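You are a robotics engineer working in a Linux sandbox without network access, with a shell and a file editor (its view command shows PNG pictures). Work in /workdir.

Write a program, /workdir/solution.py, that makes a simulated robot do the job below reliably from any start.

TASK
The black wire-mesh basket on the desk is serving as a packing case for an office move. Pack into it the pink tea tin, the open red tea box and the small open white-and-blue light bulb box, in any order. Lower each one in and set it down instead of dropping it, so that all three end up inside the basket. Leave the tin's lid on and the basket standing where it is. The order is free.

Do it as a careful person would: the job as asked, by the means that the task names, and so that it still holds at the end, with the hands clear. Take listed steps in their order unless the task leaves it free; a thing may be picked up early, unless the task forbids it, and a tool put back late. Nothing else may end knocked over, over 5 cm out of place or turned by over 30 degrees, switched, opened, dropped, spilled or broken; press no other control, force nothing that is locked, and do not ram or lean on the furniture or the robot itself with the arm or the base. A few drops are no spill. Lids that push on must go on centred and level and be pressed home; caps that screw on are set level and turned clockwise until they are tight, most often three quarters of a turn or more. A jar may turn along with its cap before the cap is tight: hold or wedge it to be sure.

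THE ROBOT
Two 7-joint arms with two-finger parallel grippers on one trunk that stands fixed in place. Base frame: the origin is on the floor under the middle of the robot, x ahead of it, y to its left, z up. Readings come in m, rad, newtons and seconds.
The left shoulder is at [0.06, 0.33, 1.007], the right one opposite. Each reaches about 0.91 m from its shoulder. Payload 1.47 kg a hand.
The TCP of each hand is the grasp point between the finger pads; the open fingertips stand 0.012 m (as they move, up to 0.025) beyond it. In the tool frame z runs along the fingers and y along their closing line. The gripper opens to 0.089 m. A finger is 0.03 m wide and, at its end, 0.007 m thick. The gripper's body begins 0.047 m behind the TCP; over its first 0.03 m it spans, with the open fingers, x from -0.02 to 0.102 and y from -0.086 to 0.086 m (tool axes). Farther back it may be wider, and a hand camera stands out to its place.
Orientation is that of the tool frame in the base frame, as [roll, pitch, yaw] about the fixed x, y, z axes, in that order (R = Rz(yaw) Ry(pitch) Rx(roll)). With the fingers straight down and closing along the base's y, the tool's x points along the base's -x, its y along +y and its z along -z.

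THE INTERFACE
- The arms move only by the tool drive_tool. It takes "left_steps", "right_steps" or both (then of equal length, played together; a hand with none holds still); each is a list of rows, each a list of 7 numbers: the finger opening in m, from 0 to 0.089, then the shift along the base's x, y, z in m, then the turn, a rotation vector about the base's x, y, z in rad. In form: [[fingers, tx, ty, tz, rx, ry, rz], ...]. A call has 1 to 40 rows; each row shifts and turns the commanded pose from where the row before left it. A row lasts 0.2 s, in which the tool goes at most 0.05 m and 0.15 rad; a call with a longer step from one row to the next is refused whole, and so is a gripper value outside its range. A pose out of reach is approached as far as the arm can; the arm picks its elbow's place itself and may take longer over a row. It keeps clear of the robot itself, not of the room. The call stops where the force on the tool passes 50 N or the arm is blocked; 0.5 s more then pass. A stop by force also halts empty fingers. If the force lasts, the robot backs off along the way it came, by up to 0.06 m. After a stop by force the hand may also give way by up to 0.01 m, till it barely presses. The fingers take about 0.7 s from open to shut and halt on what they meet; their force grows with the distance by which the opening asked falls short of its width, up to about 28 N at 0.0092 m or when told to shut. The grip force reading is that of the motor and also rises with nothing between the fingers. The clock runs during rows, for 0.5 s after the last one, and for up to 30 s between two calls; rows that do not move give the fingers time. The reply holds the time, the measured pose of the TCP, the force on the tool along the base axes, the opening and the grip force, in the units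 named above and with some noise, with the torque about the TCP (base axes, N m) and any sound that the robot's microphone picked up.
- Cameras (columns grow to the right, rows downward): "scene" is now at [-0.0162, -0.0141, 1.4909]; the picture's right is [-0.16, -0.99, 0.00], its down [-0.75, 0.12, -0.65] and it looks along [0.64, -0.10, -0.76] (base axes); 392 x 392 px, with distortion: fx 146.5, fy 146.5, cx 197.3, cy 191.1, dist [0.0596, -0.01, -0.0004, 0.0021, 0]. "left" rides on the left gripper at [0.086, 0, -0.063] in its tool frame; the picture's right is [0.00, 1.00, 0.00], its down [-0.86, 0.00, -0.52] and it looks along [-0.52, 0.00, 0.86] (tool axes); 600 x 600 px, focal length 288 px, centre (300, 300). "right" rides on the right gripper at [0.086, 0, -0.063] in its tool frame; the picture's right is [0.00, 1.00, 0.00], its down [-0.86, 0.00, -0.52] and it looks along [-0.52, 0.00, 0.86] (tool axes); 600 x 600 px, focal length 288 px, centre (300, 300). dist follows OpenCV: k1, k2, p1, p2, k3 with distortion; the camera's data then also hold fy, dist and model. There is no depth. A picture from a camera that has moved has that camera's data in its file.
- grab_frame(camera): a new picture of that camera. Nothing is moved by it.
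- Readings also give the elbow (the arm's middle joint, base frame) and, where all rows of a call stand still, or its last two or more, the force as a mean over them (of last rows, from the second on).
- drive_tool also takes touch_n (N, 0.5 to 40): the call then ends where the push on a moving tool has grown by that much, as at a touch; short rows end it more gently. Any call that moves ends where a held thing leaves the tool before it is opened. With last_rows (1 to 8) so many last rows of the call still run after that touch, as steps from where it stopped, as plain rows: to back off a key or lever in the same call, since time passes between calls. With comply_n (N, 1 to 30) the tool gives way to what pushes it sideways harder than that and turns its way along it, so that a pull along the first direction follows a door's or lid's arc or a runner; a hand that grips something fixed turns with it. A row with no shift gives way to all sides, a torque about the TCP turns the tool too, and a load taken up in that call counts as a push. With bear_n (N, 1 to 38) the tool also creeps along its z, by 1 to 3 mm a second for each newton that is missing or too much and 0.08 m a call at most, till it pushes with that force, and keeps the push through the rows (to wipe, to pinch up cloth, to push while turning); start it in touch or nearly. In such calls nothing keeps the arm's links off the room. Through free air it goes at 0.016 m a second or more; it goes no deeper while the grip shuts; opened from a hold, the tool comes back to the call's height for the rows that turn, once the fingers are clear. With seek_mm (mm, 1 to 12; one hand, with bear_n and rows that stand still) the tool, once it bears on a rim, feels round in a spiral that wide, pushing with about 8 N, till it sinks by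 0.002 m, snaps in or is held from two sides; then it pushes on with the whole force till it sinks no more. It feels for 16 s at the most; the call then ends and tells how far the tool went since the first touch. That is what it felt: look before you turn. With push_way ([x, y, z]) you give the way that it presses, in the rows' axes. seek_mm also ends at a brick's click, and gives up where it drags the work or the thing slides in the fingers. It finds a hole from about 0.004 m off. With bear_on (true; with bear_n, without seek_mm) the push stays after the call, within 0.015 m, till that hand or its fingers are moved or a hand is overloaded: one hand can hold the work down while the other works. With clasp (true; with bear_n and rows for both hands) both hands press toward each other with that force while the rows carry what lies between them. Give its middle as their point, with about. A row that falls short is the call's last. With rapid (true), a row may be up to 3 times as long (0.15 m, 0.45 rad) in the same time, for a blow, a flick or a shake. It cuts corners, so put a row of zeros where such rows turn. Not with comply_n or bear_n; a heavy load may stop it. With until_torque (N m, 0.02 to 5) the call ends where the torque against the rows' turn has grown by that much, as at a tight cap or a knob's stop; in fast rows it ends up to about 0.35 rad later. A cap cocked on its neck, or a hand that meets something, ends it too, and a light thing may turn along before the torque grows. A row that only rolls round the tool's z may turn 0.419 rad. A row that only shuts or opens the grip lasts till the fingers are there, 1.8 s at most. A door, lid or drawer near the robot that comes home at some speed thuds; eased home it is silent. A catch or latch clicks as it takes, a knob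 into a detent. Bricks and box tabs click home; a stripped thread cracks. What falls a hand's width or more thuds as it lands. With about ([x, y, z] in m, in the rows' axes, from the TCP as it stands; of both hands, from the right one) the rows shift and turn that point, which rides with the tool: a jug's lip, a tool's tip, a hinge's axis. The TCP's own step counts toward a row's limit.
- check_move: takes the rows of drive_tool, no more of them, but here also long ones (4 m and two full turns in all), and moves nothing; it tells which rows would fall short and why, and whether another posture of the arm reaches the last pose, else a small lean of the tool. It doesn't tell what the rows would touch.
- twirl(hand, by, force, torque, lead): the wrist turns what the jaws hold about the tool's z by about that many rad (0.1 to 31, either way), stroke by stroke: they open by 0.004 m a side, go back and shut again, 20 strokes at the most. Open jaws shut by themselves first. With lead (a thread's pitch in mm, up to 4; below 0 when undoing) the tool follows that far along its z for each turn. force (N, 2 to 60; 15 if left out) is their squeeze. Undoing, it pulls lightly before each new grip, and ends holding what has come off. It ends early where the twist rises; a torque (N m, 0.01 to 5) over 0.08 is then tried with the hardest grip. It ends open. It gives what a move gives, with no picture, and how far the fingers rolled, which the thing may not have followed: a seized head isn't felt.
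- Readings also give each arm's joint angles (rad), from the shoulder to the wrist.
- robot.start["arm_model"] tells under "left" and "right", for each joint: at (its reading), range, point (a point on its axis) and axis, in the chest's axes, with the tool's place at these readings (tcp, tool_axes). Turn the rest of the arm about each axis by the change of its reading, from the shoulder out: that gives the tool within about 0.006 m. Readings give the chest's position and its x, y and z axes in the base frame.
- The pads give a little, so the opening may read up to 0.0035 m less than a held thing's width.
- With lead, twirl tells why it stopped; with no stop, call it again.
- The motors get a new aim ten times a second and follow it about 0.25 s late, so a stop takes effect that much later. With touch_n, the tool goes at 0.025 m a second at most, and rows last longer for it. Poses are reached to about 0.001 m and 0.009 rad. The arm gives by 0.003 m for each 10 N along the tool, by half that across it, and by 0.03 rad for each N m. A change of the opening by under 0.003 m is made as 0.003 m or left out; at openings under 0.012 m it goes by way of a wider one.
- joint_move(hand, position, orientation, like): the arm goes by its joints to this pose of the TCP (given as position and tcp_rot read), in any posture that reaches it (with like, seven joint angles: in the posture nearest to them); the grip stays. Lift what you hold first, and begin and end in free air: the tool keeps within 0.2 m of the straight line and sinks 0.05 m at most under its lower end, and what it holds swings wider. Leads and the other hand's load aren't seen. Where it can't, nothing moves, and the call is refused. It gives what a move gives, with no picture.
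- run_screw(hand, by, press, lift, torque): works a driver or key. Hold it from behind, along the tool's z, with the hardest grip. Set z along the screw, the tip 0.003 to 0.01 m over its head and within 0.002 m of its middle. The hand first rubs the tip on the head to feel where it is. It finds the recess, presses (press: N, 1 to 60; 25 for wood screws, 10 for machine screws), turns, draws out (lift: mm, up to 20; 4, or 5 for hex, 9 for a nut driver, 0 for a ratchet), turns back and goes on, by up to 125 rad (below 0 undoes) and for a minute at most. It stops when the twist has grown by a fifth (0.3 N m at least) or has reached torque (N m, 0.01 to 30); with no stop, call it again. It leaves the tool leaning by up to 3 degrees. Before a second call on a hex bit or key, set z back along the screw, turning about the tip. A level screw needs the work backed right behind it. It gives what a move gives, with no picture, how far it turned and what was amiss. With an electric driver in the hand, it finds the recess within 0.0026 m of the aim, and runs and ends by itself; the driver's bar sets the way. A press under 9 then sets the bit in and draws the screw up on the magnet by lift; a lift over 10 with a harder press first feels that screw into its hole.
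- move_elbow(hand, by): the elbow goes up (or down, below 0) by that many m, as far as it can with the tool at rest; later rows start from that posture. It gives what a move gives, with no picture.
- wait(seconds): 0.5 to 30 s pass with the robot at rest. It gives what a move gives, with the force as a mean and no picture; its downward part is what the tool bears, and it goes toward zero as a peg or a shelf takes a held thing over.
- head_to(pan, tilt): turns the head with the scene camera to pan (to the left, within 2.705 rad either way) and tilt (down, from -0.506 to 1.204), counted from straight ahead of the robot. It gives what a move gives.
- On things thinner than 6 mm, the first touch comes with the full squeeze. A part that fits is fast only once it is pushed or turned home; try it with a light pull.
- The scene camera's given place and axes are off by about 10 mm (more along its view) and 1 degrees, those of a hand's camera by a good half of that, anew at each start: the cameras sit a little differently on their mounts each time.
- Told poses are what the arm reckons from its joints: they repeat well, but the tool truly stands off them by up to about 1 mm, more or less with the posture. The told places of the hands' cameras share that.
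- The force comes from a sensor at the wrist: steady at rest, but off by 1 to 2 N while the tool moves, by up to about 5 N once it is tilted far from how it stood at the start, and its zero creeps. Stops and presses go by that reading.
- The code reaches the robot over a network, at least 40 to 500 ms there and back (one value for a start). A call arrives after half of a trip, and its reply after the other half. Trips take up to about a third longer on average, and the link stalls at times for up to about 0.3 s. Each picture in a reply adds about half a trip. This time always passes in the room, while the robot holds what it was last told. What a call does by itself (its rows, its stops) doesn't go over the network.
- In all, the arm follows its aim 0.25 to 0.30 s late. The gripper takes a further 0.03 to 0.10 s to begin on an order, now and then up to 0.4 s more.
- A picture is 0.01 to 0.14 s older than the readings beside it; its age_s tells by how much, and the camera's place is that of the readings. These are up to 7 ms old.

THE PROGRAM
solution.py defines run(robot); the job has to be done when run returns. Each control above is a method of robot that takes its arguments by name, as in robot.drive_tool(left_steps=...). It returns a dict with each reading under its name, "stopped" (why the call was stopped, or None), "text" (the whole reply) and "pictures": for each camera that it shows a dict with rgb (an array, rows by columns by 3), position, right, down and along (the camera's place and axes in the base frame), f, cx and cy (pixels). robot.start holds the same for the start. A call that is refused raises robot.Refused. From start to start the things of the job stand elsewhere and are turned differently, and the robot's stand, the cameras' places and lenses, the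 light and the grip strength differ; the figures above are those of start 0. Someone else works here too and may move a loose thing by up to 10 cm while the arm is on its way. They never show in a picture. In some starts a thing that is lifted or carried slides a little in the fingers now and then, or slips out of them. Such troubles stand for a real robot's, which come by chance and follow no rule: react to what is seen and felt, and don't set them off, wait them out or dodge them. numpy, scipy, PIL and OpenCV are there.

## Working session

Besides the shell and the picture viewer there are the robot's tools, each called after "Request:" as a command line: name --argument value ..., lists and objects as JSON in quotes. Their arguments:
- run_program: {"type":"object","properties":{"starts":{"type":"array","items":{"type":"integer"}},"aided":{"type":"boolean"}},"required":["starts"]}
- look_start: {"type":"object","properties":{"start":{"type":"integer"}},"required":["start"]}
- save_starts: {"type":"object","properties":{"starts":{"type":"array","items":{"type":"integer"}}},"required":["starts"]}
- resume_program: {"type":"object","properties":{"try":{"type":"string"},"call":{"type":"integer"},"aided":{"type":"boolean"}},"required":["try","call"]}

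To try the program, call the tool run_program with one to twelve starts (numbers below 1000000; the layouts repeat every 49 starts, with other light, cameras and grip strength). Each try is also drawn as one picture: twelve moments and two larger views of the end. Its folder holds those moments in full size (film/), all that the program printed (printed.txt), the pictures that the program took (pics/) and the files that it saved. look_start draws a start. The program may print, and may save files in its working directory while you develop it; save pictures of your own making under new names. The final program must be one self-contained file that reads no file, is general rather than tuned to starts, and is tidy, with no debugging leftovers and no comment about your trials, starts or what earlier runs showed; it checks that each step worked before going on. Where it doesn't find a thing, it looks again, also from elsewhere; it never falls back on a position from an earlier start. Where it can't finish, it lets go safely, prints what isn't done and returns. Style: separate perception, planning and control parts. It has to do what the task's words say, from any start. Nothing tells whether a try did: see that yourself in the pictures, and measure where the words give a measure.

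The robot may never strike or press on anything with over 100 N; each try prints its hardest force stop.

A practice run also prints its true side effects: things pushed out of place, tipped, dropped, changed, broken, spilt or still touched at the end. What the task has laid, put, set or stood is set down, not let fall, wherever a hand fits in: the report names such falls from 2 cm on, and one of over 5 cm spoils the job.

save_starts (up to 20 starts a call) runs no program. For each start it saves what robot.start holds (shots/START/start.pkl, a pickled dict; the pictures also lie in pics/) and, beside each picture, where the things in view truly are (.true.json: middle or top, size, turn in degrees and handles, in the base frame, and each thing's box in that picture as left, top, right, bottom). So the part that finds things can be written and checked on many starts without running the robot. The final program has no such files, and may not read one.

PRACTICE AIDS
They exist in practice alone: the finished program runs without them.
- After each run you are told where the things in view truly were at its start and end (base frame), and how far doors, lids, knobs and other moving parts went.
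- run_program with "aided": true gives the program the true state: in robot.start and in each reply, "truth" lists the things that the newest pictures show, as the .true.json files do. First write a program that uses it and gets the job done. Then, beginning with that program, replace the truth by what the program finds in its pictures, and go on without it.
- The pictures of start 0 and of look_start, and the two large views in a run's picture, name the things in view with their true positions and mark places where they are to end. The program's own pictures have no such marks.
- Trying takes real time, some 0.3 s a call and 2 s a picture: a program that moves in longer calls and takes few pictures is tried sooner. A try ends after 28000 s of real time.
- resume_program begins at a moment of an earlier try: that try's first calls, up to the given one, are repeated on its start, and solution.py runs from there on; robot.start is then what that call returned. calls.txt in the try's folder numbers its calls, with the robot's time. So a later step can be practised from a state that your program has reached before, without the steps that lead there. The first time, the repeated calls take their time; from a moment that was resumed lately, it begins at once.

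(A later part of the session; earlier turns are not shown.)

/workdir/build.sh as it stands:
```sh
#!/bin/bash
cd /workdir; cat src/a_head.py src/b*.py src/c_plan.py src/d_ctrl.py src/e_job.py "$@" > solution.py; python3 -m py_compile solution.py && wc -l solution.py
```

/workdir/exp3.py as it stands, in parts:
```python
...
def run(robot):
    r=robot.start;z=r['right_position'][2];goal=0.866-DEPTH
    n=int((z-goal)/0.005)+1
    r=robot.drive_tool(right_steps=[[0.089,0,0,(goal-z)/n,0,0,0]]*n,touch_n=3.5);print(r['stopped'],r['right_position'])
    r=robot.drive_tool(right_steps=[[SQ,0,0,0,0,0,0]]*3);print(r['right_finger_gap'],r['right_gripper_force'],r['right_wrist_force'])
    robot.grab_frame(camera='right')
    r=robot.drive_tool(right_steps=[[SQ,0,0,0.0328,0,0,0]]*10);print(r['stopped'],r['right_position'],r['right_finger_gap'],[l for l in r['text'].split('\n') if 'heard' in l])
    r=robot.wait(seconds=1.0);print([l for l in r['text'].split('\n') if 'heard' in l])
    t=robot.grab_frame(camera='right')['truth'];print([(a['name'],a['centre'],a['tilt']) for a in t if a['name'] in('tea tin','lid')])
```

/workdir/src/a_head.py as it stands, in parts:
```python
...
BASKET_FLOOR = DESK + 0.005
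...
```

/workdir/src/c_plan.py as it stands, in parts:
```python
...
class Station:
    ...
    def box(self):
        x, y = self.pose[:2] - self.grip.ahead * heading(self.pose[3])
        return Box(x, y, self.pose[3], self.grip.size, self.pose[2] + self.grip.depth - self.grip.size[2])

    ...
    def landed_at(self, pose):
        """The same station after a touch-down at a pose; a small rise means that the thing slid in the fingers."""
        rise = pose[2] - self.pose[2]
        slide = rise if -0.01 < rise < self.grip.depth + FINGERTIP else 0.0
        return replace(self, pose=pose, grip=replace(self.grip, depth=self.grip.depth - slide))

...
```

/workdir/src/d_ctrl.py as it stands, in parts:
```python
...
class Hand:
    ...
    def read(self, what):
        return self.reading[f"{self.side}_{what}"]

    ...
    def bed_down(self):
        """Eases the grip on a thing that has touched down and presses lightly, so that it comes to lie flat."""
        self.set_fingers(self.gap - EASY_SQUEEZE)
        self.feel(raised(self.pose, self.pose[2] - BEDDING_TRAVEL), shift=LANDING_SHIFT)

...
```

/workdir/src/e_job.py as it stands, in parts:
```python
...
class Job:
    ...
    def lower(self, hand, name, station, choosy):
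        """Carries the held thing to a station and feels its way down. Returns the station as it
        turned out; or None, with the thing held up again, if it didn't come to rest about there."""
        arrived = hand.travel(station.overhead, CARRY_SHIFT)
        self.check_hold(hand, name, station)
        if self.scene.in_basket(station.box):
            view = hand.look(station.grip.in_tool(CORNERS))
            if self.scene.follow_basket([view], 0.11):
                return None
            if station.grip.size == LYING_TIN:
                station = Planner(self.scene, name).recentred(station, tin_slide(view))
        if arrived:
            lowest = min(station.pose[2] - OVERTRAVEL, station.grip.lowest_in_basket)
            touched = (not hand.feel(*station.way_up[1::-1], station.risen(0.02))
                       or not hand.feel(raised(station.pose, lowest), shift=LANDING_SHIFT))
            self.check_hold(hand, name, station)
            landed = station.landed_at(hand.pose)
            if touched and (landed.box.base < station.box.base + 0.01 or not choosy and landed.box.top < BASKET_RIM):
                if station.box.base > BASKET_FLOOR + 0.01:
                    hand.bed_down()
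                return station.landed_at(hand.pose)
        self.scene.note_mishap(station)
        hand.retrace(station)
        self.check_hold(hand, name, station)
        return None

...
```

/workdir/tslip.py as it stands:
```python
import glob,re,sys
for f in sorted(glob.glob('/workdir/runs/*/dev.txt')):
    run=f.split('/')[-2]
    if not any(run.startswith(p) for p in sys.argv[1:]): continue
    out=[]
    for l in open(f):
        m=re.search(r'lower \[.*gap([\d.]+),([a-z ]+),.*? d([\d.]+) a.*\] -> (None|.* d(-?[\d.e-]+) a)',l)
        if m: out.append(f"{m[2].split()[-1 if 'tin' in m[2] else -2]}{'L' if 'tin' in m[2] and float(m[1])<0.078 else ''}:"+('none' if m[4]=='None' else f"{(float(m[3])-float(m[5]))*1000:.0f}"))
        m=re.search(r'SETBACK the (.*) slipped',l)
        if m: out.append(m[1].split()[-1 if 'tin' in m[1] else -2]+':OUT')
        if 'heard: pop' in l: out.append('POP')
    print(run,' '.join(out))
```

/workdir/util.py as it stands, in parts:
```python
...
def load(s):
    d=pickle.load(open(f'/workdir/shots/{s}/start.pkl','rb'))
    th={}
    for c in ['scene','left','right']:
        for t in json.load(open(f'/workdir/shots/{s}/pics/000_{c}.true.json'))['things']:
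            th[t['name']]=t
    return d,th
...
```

Request:
run_program --starts '[622,623,624,625,626,627,637,638,639,640,641,642]'

```text
start 622: the program ran to its end; ended at 468 s after 203 calls; force stops 0; side effects: none; picture: runs/041_start622/film.png
truly, at the start (base frame, m): tea tin middle [0.584, 0.023, 0.806], turned 17.0 degrees; waste paper basket middle [0.582, 0.353, 0.895], turned -98.0 degrees; tea box middle [0.5, -0.191, 0.789], turned 129.0 degrees; light bulb box middle [0.583, 0.581, 0.809], turned -141.0 degrees
truly, at the end (base frame, m): tea tin middle [0.576, 0.357, 0.909], turned 30.0 degrees; waste paper basket middle [0.582, 0.353, 0.895], turned -98.0 degrees; tea box middle [0.578, 0.357, 0.987], turned 120.0 degrees; light bulb box middle [0.579, 0.356, 0.813], turned 30.0 degrees
truly, parts that move: camera view key slides from 0 (shut) to 1 (open) mm: -0 at the start, -0 to -0 on the way, -0 at the end; camera card door turns from 0 (shut) to 110 (open) degrees: 0 at the start, 0 to 0 on the way, 0 at the end; camera thumb wheel turns from 0 (shut) to 360 (open) degrees: -0 at the start, -0 to -0 on the way, -0 at the end; shutter button slides from 0 (shut) to 2 (open) mm: -0 at the start, -0 to -0 on the way, -0 at the end; camera power dial turns from 0 (shut) to 60 (open) degrees: 0 at the start, 0 to 0 on the way, 0 at the end; top pedestal drawer slides from 0 (shut) to 455 (open) mm: 0 at the start, 0 to 0 on the way, 0 at the end; touchpad slides from 0 (shut) to 1 (open) mm: -0 at the start, -0 to -0 on the way, -0 at the end; space bar slides from 0 (shut) to 1 (open) mm: -0 at the start, -0 to -0 on the way, -0 at the end
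Looking again: the tea box slipped out of the fingers.
Looking again: the tea box slipped out of the fingers.
Looking again: the tea box slipped out of the fingers.
Looking again: the tea box is not where it was.
Looking again: the tea box slipped out of the fingers.

start 623: the program ran to its end; ended at 300 s after 148 calls; force stops 0; side effects: none; picture: runs/041_start623/film.png
truly, at the start (base frame, m): tea tin middle [0.535, -0.547, 0.806], turned -166.0 degrees; waste paper basket middle [0.506, -0.052, 0.895], turned -80.0 degrees; tea box middle [0.427, -0.335, 0.789], turned -143.0 degrees; light bulb box middle [0.591, 0.155, 0.809], turned -12.0 degrees
truly, at the end (base frame, m): tea tin middle [0.518, -0.049, 0.912], turned 29.0 degrees; waste paper basket middle [0.506, -0.052, 0.895], turned -80.0 degrees; tea box middle [0.52, -0.05, 0.99], turned -60.0 degrees; light bulb box middle [0.516, -0.05, 0.813], turned 120.0 degrees
truly, parts that move: touchpad slides from 0 (shut) to 1 (open) mm: -0 at the start, -0 to -0 on the way, -0 at the end; control key slides from 0 (shut) to 1 (open) mm: -0 at the start, -0 to -0 on the way, -0 at the end; function key slides from 0 (shut) to 1 (open) mm: -0 at the start, -0 to -0 on the way, -0 at the end; menu key slides from 0 (shut) to 1 (open) mm: -0 at the start, -0 to -0 on the way, -0 at the end; alt key slides from 0 (shut) to 1 (open) mm: -0 at the start, -0 to -0 on the way, -0 at the end; shift key slides from 0 (shut) to 1 (open) mm: -0 at the start, -0 to -0 on the way, -0 at the end; space bar slides from 0 (shut) to 1 (open) mm: -0 at the start, -0 to -0 on the way, -0 at the end; second alt key slides from 0 (shut) to 1 (open) mm: -0 at the start, -0 to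 -0 on the way, -0 at the end
Looking again: the tea tin slipped out of the fingers.
Looking again: the tea tin slipped out of the fingers.
Looking again: the tea box slipped out of the fingers.

start 624: the program ran to its end; ended at 262 s after 113 calls; force stops 0; side effects: none; picture: runs/041_start624/film.png
truly, at the start (base frame, m): tea tin middle [0.669, -0.136, 0.806], turned -10.0 degrees; waste paper basket middle [0.648, 0.075, 0.895], turned 170.0 degrees; tea box middle [0.522, -0.264, 0.789], turned 169.0 degrees; light bulb box middle [0.486, 0.384, 0.809], turned 94.0 degrees
truly, at the end (base frame, m): tea tin middle [0.648, 0.077, 0.912], turned 88.0 degrees; waste paper basket middle [0.648, 0.075, 0.895], turned 170.0 degrees; tea box middle [0.648, 0.078, 0.99], turned 179.0 degrees; light bulb box middle [0.649, 0.077, 0.813], turned 178.0 degrees
truly, parts that move: camera card door turns from 0 (shut) to 110 (open) degrees: 0 at the start, 0 to 0 on the way, 0 at the end; shutter button slides from 0 (shut) to 2 (open) mm: -0 at the start, -0 to -0 on the way, -0 at the end; camera view key slides from 0 (shut) to 1 (open) mm: -0 at the start, -0 to -0 on the way, -0 at the end; camera thumb wheel turns from 0 (shut) to 360 (open) degrees: -0 at the start, -0 to -0 on the way, -0 at the end; touchpad slides from 0 (shut) to 1 (open) mm: -0 at the start, -0 to -0 on the way, -0 at the end; alt key slides from 0 (shut) to 1 (open) mm: -0 at the start, -0 to -0 on the way, -0 at the end; menu key slides from 0 (shut) to 1 (open) mm: -0 at the start, -0 to -0 on the way, -0 at the end; function key slides from 0 (shut) to 1 (open) mm: -0 at the start, -0 to -0 on the way, -0 at the end
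Looking again: the tea box is not where it was.

start 625: the program ran to its end; ended at 237 s after 99 calls; force stops 0; side effects: none; picture: runs/041_start625/film.png
truly, at the start (base frame, m): tea tin middle [0.511, -0.396, 0.806], turned -21.0 degrees; waste paper basket middle [0.55, 0.099, 0.895], turned -155.0 degrees; tea box middle [0.493, -0.216, 0.789], turned 146.0 degrees; light bulb box middle [0.56, 0.331, 0.809], turned -22.0 degrees
truly, at the end (base frame, m): tea tin middle [0.552, 0.099, 0.912], turned -108.0 degrees; waste paper basket middle [0.55, 0.099, 0.895], turned -155.0 degrees; tea box middle [0.552, 0.099, 0.99], turned 90.0 degrees; light bulb box middle [0.552, 0.097, 0.813], turned 89.0 degrees
truly, parts that move: camera card door turns from 0 (shut) to 110 (open) degrees: 0 at the start, 0 to 0 on the way, 0 at the end; shutter button slides from 0 (shut) to 2 (open) mm: -0 at the start, -0 to -0 on the way, -0 at the end; camera thumb wheel turns from 0 (shut) to 360 (open) degrees: -0 at the start, -0 to -0 on the way, -0 at the end; touchpad slides from 0 (shut) to 1 (open) mm: -0 at the start, -0 to -0 on the way, -0 at the end; menu key slides from 0 (shut) to 1 (open) mm: -0 at the start, -0 to -0 on the way, -0 at the end; function key slides from 0 (shut) to 1 (open) mm: -0 at the start, -0 to -0 on the way, -0 at the end; alt key slides from 0 (shut) to 1 (open) mm: -0 at the start, -0 to -0 on the way, -0 at the end; control key slides from 0 (shut) to 1 (open) mm: -0 at the start, -0 to -0 on the way, -0 at the end

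start 626: the program ran to its end; ended at 327 s after 168 calls; force stops 0; side effects: none; picture: runs/041_start626/film.png
truly, at the start (base frame, m): tea tin middle [0.539, -0.416, 0.806], turned 138.0 degrees; waste paper basket middle [0.586, 0.018, 0.895], turned 98.0 degrees; tea box middle [0.68, -0.219, 0.789], turned 158.0 degrees; light bulb box middle [0.544, 0.227, 0.809], turned -94.0 degrees
truly, at the end (base frame, m): tea tin middle [0.584, 0.018, 0.912], turned 90.0 degrees; waste paper basket middle [0.586, 0.018, 0.895], turned 98.0 degrees; tea box middle [0.583, 0.02, 0.99], turned 180.0 degrees; light bulb box middle [0.586, 0.017, 0.813], turned -180.0 degrees
truly, parts that move: touchpad slides from 0 (shut) to 1 (open) mm: -0 at the start, -0 to -0 on the way, -0 at the end; space bar slides from 0 (shut) to 1 (open) mm: -0 at the start, -0 to -0 on the way, -0 at the end; menu mouse button slides from 0 (shut) to 1 (open) mm: -0 at the start, -0 to -0 on the way, -0 at the end; scroll wheel turns from 0 (shut) to 360 (open) degrees: -0 at the start, -0 to -0 on the way, -0 at the end; main mouse button slides from 0 (shut) to 1 (open) mm: -0 at the start, -0 to -0 on the way, -0 at the end; right arrow key slides from 0 (shut) to 1 (open) mm: -0 at the start, -0 to -0 on the way, -0 at the end; end key slides from 0 (shut) to 1 (open) mm: -0 at the start, -0 to -0 on the way, -0 at the end; down arrow key slides from 0 (shut) to 1 (open) mm: -0 at the start, -0 to -0 on the way, -0 at the end
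Looking again: the tea tin slipped out of the fingers.
Looking again: the tea tin slipped out of the fingers.
Looking again: the tea tin slipped out of the fingers.
Looking again: the tea box slipped out of the fingers.

start 627: the program ran to its end; ended at 261 s after 112 calls; force stops 0; side effects: none; picture: runs/041_start627/film.png
truly, at the start (base frame, m): tea tin middle [0.626, -0.485, 0.806], turned -13.0 degrees; waste paper basket middle [0.59, -0.217, 0.895], turned 83.0 degrees; tea box middle [0.519, -0.495, 0.789], turned -100.0 degrees; light bulb box middle [0.534, 0.207, 0.809], turned -65.0 degrees
truly, at the end (base frame, m): tea tin middle [0.598, -0.214, 0.909], turned -122.0 degrees; waste paper basket middle [0.59, -0.217, 0.895], turned 83.0 degrees; tea box middle [0.595, -0.213, 0.987], turned 148.0 degrees; light bulb box middle [0.599, -0.213, 0.813], turned 60.0 degrees
truly, parts that move: touchpad slides from 0 (shut) to 1 (open) mm: -0 at the start, -0 to -0 on the way, -0 at the end; right arrow key slides from 0 (shut) to 1 (open) mm: -0 at the start, -0 to -0 on the way, -0 at the end; down arrow key slides from 0 (shut) to 1 (open) mm: -0 at the start, -0 to -0 on the way, -0 at the end; end key slides from 0 (shut) to 1 (open) mm: -0 at the start, -0 to -0 on the way, -0 at the end; left arrow key slides from 0 (shut) to 1 (open) mm: -0 at the start, -0 to -0 on the way, -0 at the end; up arrow key slides from 0 (shut) to 1 (open) mm: -0 at the start, -0 to -0 on the way, -0 at the end; home key slides from 0 (shut) to 1 (open) mm: -0 at the start, -0 to -0 on the way, -0 at the end; main mouse button slides from 0 (shut) to 1 (open) mm: -0 at the start, -0 to -0 on the way, -0 at the end
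Looking again: the light bulb box is not where it was.
Looking again: the tea tin did not tip over freely.

start 637: the program ran to its end; ended at 225 s after 98 calls; force stops 0; side effects: none; picture: runs/041_start637/film.png
truly, at the start (base frame, m): tea tin middle [0.581, -0.492, 0.806], turned -144.0 degrees; waste paper basket middle [0.534, -0.084, 0.895], turned 32.0 degrees; tea box middle [0.425, -0.493, 0.789], turned -155.0 degrees; light bulb box middle [0.468, 0.305, 0.809], turned 107.0 degrees
truly, at the end (base frame, m): tea tin middle [0.546, -0.079, 0.912], turned -84.0 degrees; waste paper basket middle [0.534, -0.084, 0.895], turned 32.0 degrees; tea box middle [0.545, -0.079, 0.99], turned 120.0 degrees; light bulb box middle [0.543, -0.079, 0.813], turned -60.0 degrees
truly, parts that move: touchpad slides from 0 (shut) to 1 (open) mm: -0 at the start, -0 to -0 on the way, -0 at the end; main mouse button slides from 0 (shut) to 1 (open) mm: -0 at the start, -0 to -0 on the way, -0 at the end; scroll wheel turns from 0 (shut) to 360 (open) degrees: -0 at the start, -0 to -0 on the way, -0 at the end; menu mouse button slides from 0 (shut) to 1 (open) mm: -0 at the start, -0 to -0 on the way, -0 at the end; space bar slides from 0 (shut) to 1 (open) mm: -0 at the start, -0 to -0 on the way, -0 at the end; second control key slides from 0 (shut) to 1 (open) mm: -0 at the start, -0 to -0 on the way, -0 at the end; second alt key slides from 0 (shut) to 1 (open) mm: -0 at the start, -0 to -0 on the way, -0 at the end; second shift key slides from 0 (shut) to 1 (open) mm: -0 at the start, -0 to -0 on the way, -0 at the end

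start 638: the program ran to its end; ended at 344 s after 141 calls; force stops 0; side effects: none; picture: runs/041_start638/film.png
truly, at the start (base frame, m): tea tin middle [0.687, -0.078, 0.806], turned -39.0 degrees; waste paper basket middle [0.553, 0.233, 0.895], turned 122.0 degrees; tea box middle [0.542, -0.279, 0.789], turned 69.0 degrees; light bulb box middle [0.514, 0.538, 0.809], turned -66.0 degrees
truly, at the end (base frame, m): tea tin middle [0.553, 0.228, 0.909], turned 86.0 degrees; waste paper basket middle [0.553, 0.233, 0.895], turned 122.0 degrees; tea box middle [0.554, 0.229, 0.987], turned 90.0 degrees; light bulb box middle [0.555, 0.233, 0.813], turned 0.0 degrees; lid middle [0.554, 0.279, 0.909], turned 85.0 degrees
truly, parts that move: shutter button slides from 0 (shut) to 2 (open) mm: -0 at the start, -0 to -0 on the way, -0 at the end; camera view key slides from 0 (shut) to 1 (open) mm: -0 at the start, -0 to -0 on the way, -0 at the end; camera card door turns from 0 (shut) to 110 (open) degrees: 0 at the start, 0 to 0 on the way, 0 at the end; camera thumb wheel turns from 0 (shut) to 360 (open) degrees: -0 at the start, -0 to -0 on the way, -0 at the end; camera erase key slides from 0 (shut) to 1 (open) mm: -0 at the start, -0 to -0 on the way, -0 at the end; top pedestal drawer slides from 0 (shut) to 455 (open) mm: 0 at the start, 0 to 0 on the way, 0 at the end; control key slides from 0 (shut) to 1 (open) mm: -0 at the start, -0 to -0 on the way, -0 at the end; touchpad slides from 0 (shut) to 1 (open) mm: -0 at the start, -0 to -0 on the way, -0 at the end

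start 639: the program ran to its end; ended at 223 s after 98 calls; force stops 0; side effects: none; picture: runs/041_start639/film.png
truly, at the start (base frame, m): tea tin middle [0.694, -0.38, 0.806], turned -117.0 degrees; waste paper basket middle [0.642, -0.129, 0.895], turned 82.0 degrees; tea box middle [0.553, -0.465, 0.789], turned -96.0 degrees; light bulb box middle [0.552, 0.118, 0.809], turned -41.0 degrees
truly, at the end (base frame, m): tea tin middle [0.644, -0.129, 0.909], turned -148.0 degrees; waste paper basket middle [0.642, -0.129, 0.895], turned 82.0 degrees; tea box middle [0.644, -0.128, 0.987], turned -180.0 degrees; light bulb box middle [0.643, -0.13, 0.813], turned -90.0 degrees
truly, parts that move: touchpad slides from 0 (shut) to 1 (open) mm: -0 at the start, -0 to -0 on the way, -0 at the end; main mouse button slides from 0 (shut) to 1 (open) mm: -0 at the start, -0 to -0 on the way, -0 at the end; menu mouse button slides from 0 (shut) to 1 (open) mm: -0 at the start, -0 to -0 on the way, -0 at the end; space bar slides from 0 (shut) to 1 (open) mm: -0 at the start, -0 to -0 on the way, -0 at the end; monitor screen turns from 0 (shut) to 20 (open) degrees: -0.1 at the start, -0.1 to -0.1 on the way, -0.1 at the end; scroll wheel turns from 0 (shut) to 360 (open) degrees: -0 at the start, -0 to -0 on the way, -0 at the end

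start 640: the program ran to its end; ended at 242 s after 98 calls; force stops 0; side effects: none; picture: runs/041_start640/film.png
truly, at the start (base frame, m): tea tin middle [0.6, -0.397, 0.806], turned -39.0 degrees; waste paper basket middle [0.571, 0.043, 0.895], turned -27.0 degrees; tea box middle [0.455, -0.318, 0.789], turned -17.0 degrees; light bulb box middle [0.484, 0.359, 0.809], turned 108.0 degrees
truly, at the end (base frame, m): tea tin middle [0.574, 0.045, 0.909], turned 0.0 degrees; waste paper basket middle [0.571, 0.043, 0.895], turned -27.0 degrees; tea box middle [0.573, 0.046, 0.987], turned 91.0 degrees; light bulb box middle [0.573, 0.041, 0.813], turned 180.0 degrees
truly, parts that move: camera card door turns from 0 (shut) to 110 (open) degrees: 0 at the start, 0 to 0 on the way, 0 at the end; shutter button slides from 0 (shut) to 2 (open) mm: -0 at the start, -0 to -0 on the way, -0 at the end; camera view key slides from 0 (shut) to 1 (open) mm: -0 at the start, -0 to -0 on the way, -0 at the end; touchpad slides from 0 (shut) to 1 (open) mm: -0 at the start, -0 to -0 on the way, -0 at the end; space bar slides from 0 (shut) to 1 (open) mm: -0 at the start, -0 to -0 on the way, -0 at the end; second alt key slides from 0 (shut) to 1 (open) mm: -0 at the start, -0 to -0 on the way, -0 at the end; second control key slides from 0 (shut) to 1 (open) mm: -0 at the start, -0 to -0 on the way, -0 at the end; left arrow key slides from 0 (shut) to 1 (open) mm: -0 at the start, -0 to -0 on the way, -0 at the end

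start 641: the program ran to its end; ended at 291 s after 129 calls; force stops 0; side effects: none; picture: runs/041_start641/film.png
truly, at the start (base frame, m): tea tin middle [0.554, -0.411, 0.806], turned -165.0 degrees; waste paper basket middle [0.543, -0.193, 0.895], turned 167.0 degrees; tea box middle [0.486, -0.532, 0.789], turned -27.0 degrees; light bulb box middle [0.56, 0.211, 0.809], turned 68.0 degrees
truly, at the end (base frame, m): tea tin middle [0.544, -0.192, 0.909], turned 159.0 degrees; waste paper basket middle [0.543, -0.193, 0.895], turned 167.0 degrees; tea box middle [0.541, -0.193, 0.985], turned 1.0 degrees; light bulb box middle [0.543, -0.192, 0.813], turned -178.0 degrees
truly, parts that move: control key slides from 0 (shut) to 1 (open) mm: -0 at the start, -0 to -0 on the way, -0 at the end; function key slides from 0 (shut) to 1 (open) mm: -0 at the start, -0 to -0 on the way, -0 at the end; touchpad slides from 0 (shut) to 1 (open) mm: -0 at the start, -0 to -0 on the way, -0 at the end; menu key slides from 0 (shut) to 1 (open) mm: -0 at the start, -0 to -0 on the way, -0 at the end; alt key slides from 0 (shut) to 1 (open) mm: -0 at the start, -0 to -0 on the way, -0 at the end; shift key slides from 0 (shut) to 1 (open) mm: -0 at the start, -0 to -0 on the way, -0 at the end; space bar slides from 0 (shut) to 1 (open) mm: -0 at the start, -0 to -0 on the way, -0 at the end; letter x key slides from 0 (shut) to 1 (open) mm: -0 at the start, -0 to -0 on the way, -0 at the end
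Looking again: the tea box is not where it was.

start 642: the program ran to its end; ended at 232 s after 98 calls; force stops 0; side effects: none; picture: runs/041_start642/film.png
truly, at the start (base frame, m): tea tin middle [0.615, -0.495, 0.806], turned 180.0 degrees; waste paper basket middle [0.57, 0.067, 0.895], turned 31.0 degrees; tea box middle [0.482, -0.354, 0.789], turned 119.0 degrees; light bulb box middle [0.54, 0.384, 0.809], turned -14.0 degrees
truly, at the end (base frame, m): tea tin middle [0.567, 0.067, 0.912], turned 90.0 degrees; waste paper basket middle [0.57, 0.067, 0.895], turned 31.0 degrees; tea box middle [0.566, 0.068, 0.99], turned 180.0 degrees; light bulb box middle [0.571, 0.067, 0.813], turned 1.0 degrees
truly, parts that move: camera card door turns from 0 (shut) to 110 (open) degrees: 0 at the start, 0 to 0 on the way, 0 at the end; touchpad slides from 0 (shut) to 1 (open) mm: -0 at the start, -0 to -0 on the way, -0 at the end; second alt key slides from 0 (shut) to 1 (open) mm: -0 at the start, -0 to -0 on the way, -0 at the end; left arrow key slides from 0 (shut) to 1 (open) mm: -0 at the start, -0 to -0 on the way, -0 at the end; space bar slides from 0 (shut) to 1 (open) mm: -0 at the start, -0 to -0 on the way, -0 at the end; second control key slides from 0 (shut) to 1 (open) mm: -0 at the start, -0 to -0 on the way, -0 at the end; down arrow key slides from 0 (shut) to 1 (open) mm: -0 at the start, -0 to -0 on the way, -0 at the end; right arrow key slides from 0 (shut) to 1 (open) mm: -0 at the start, -0 to -0 on the way, -0 at the end
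```

```bash
cd /workdir && python3 tslip.py 041; grep -v -E "cand|locate" runs/041_start627/dev.txt | sed -n 1,60p | cut -c1-220 | sed -n '8,45p'
```

```text
041_start622 bulb:19 tinL:2 tea:OUT tea:OUT tea:OUT tea:OUT tea:11 tea:1
041_start623 bulb:10 tin:OUT tin:OUT tinL:3 tea:OUT tea:12
041_start624 bulb:-1 tinL:1 tea:-3
041_start625 bulb:0 tinL:1 tea:-3
041_start626 bulb:6 tin:OUT tin:OUT tin:OUT tinL:4 tea:OUT tea:-2
041_start627 bulb:-1 tinL:-2 tea:-8
041_start637 bulb:0 tinL:1 tea:-4
041_start638 bulb:-1 tinL:1 tinL:-2 tea:2 tea:-7
041_start639 bulb:-0 tinL:-2 tea:-7
041_start640 bulb:-1 tinL:-2 tea:-6
041_start641 bulb:0 bulb:-1 tinL:-2 tea:-9
041_start642 bulb:-0 tinL:-1 tea:-4
  64.0 #24 SETBACK the light bulb box is not where it was [0.532 0.208]
  71.9 #30 follow_basket [0.2] -> False [ 0.591 -0.217]
  71.9 #30 refit [light bulb box] -> False Box(0.532,0.208,21,h0.118,b0.750)
  71.9 #30 seek [light bulb box,[[0.34,0.782],[-0.042,0.458]],0.7] -> None Box(0.533,0.149,28,h0.118,b0.750)
  71.9 #30 next_move [] -> [light bulb box,pack tw0.00 c1.7 right[0.533 0.149 0.836 0.484 0.   ] d0.0320 a0.000 cost0.7] 
  82.6 #34 refit [light bulb box] -> True Box(0.531,0.150,24,h0.118,b0.750)
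  87.3 #36 refit [light bulb box] -> True Box(0.531,0.151,25,h0.118,b0.750)
  91.5 #38 glimpses [light bulb box] -> True 
  93.3 #39 close_on [right@[0.532 0.151 0.836] gap0.0604,light bulb box,right[0.531 0.151 0.836 0.439 0.   ] d0.0320 a0.000 cost0.7,0.0] -> None 
 101.0 #42 follow_basket [0.11] -> False [ 0.591 -0.217]
 118.9 #45 lower [right@[ 0.6   -0.214  0.84 ] gap0.0604,light bulb box,right[ 0.6   -0.215  0.841  2.618  0.   ] d0.0320 a0.000 cost1.1,True] -> right[ 0.6   -0.214  0.84   2.618  0.   ] d0.0331 a0.000 cost1.1 
 125.2 #51 refit [light bulb box,0.03] -> True Box(0.600,-0.216,148,h0.118,b0.755)
 125.2 #51 next_move [] -> [tea tin,tip tw0.00 c4.1 right[ 0.63  -0.476  0.857  1.351 -0.   ] d0.0090 a0.012 cost0.9] 
 131.0 #54 refit [tea tin] -> True Box(0.625,-0.486,77,h0.116,b0.750)
 135.2 #56 refit [tea tin] -> True Box(0.625,-0.486,78,h0.116,b0.750)
 138.5 #58 glimpses [tea tin] -> True 
 140.1 #59 close_on [right@[ 0.628 -0.474  0.857] gap0.0816,tea tin,right[ 0.628 -0.474  0.857  1.361 -0.   ] d0.0090 a0.012 cost0.9,0.078] -> None 
 152.3 #62 SETBACK the tea tin did not tip over freely [ 0.596 -0.621  1.187]
 162.5 #68 follow_basket [0.2] -> False [ 0.591 -0.217]
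 162.5 #68 refit [tea box] -> True Box(0.521,-0.496,80,h0.078,b0.750)
 162.5 #68 seek [tea tin,[[0.346,0.846],[-0.85,-0.371]],0.7] -> None Box(0.603,-0.588,77,h0.082,b0.750)
 162.5 #68 next_move [] -> [tea tin,pack tw0.00 c2.1 right[ 0.603 -0.588  0.808 -1.79   0.   ] d0.0240 a0.000 cost1.6] 
 169.9 #71 refit [tea tin] -> True Box(0.604,-0.585,78,h0.082,b0.750)
 174.0 #73 refit [tea tin] -> True Box(0.605,-0.585,78,h0.082,b0.750)
 177.6 #75 glimpses [tea tin] -> True 
 179.3 #76 close_on [right@[ 0.605 -0.585  0.809] gap0.0736,tea tin,right[ 0.605 -0.585  0.808 -1.78   0.   ] d0.0240 a0.000 cost1.6,0.0] -> None 
 190.9 #79 follow_basket [0.11] -> False [ 0.591 -0.217]
 190.9 #79 recentred [right[ 0.6   -0.216  0.931  2.586  0.   ] d0.0240 a0.000 cost0.5,0.0] -> right[ 0.6   -0.216  0.931  2.586  0.   ] d0.0240 a0.000 cost0.0 
 207.5 #84 bed_down [] -> None right@[ 0.598 -0.214  0.929] gap0.0736
 207.5 #84 lower [right@[ 0.598 -0.214  0.929] gap0.0736,tea tin,right[ 0.6   -0.216  0.931  2.586  0.   ] d0.0240 a0.000 cost0.5,True] -> right[ 0.598 -0.214  0.929  2.586  0.   ] d0.0261 a0.000 cost0.0 
 214.2 #90 refit [tea tin,0.03] -> True Box(0.596,-0.213,148,h0.082,b0.873)
 214.2 #90 next_move [] -> [tea box,pack tw0.00 c0.5 right[ 0.521 -0.496  0.796  1.403  0.   ] d0.0320 a0.000 cost0.2] 
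 220.4 #93 refit [tea box] -> True Box(0.518,-0.494,80,h0.078,b0.750)
 225.1 #95 refit [tea box] -> True Box(0.518,-0.494,79,h0.078,b0.750)
 229.1 #97 glimpses [tea box] -> True 
 231.0 #98 close_on [right@[ 0.518 -0.494  0.796] gap0.0644,tea box,right[ 0.518 -0.494  0.796  1.383  0.   ] d0.0320 a0.000 cost0.2,0.0] -> None 
 238.1 #101 follow_basket [0.11] -> False [ 0.591 -0.217]
 251.8 #105 bed_down [] -> None right@[ 0.596 -0.213  0.994] gap0.0652
```

View /workdir/runs/041_start627/film.png

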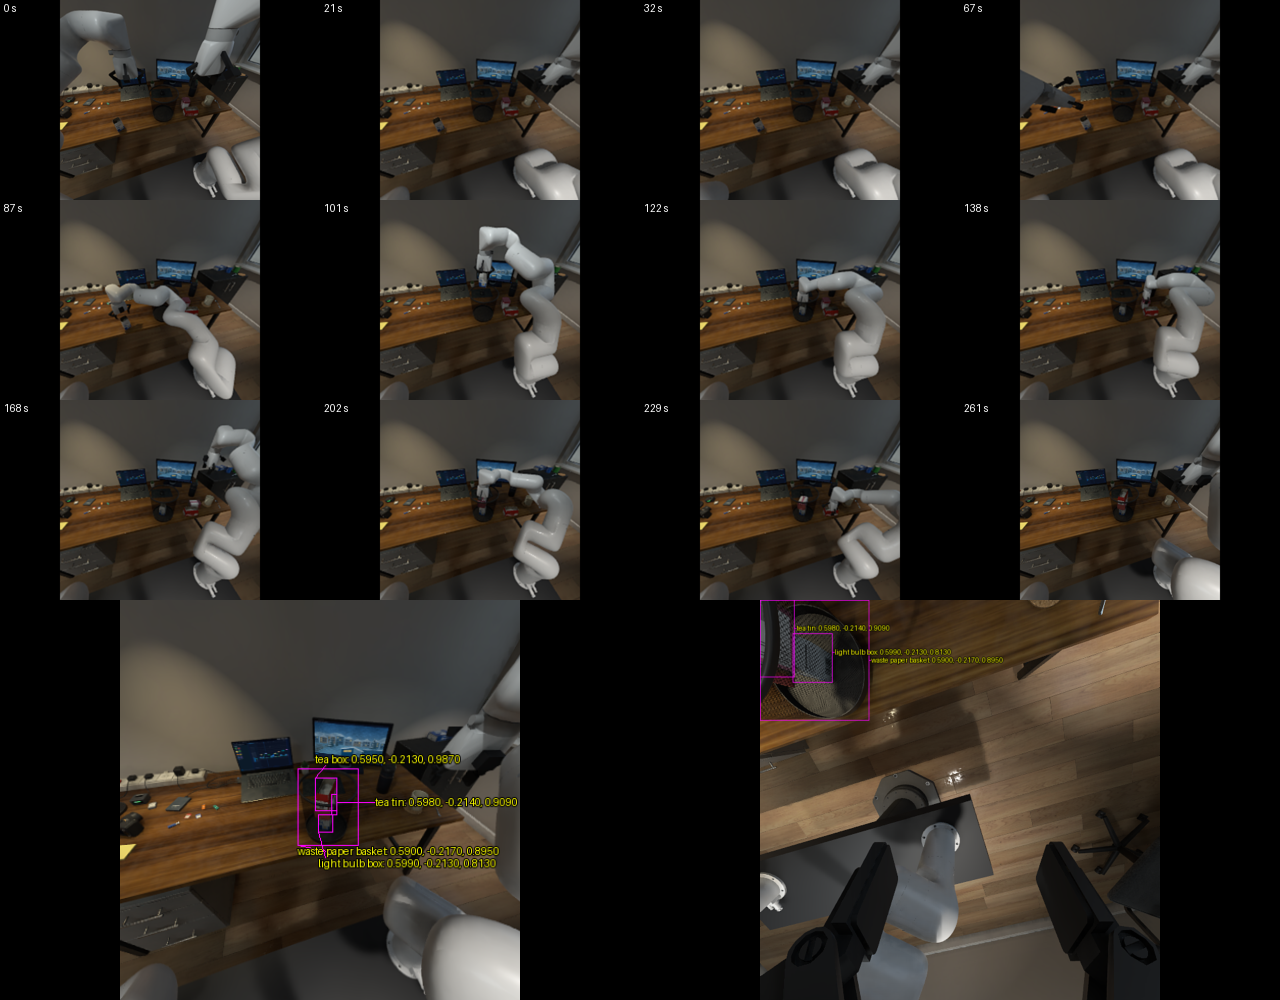

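```bash
cd /workdir && python3 - <<'E'
import pickle,numpy as np
L=pickle.load(open('runs/041_start627/log.pkl','rb'))
n,k,r=L[60];rows=np.array(k['right_steps']);print(len(rows),L[59][2]['right_position'],np.round(np.array(L[59][2]['right_position'])+rows[:,1:4].sum(0),4),r['right_position'],r['stopped'],r['right_wrist_force'],r['right_finger_gap'])
def sub(f,a,b):
    s=open(f).read(); assert s.count(a)==1,(f,a,s.count(a)); open(f,'w').write(s.replace(a,b))
sub('src/e_job.py','''                if station.box.base > BASKET_FLOOR + 0.01:
                    hand.bed_down()
                return station.landed_at(hand.pose)
''','''                if landed.box.base > BASKET_FLOOR + 0.01:
                    hand.bed_down()
                return landed
''')
E
grep -l "tip over freely" runs/*/dev.txt | wc -l; grep -h " tip \[" runs/0[2-4]*/dev.txt | wc -l; ./build.sh src/dev.py
```

```text
20 [0.6278, -0.4737, 0.8568] [ 0.596  -0.6232  0.8008] [0.5974, -0.6217, 0.8076] stopped in row 20 (right hand): the force on the tool changed by as much as was asked; the commanded pose now lies on the row's line, as far along as the tool got [1.8, 0.6, 4.2] 0.0816
2
161
1643 solution.py
```

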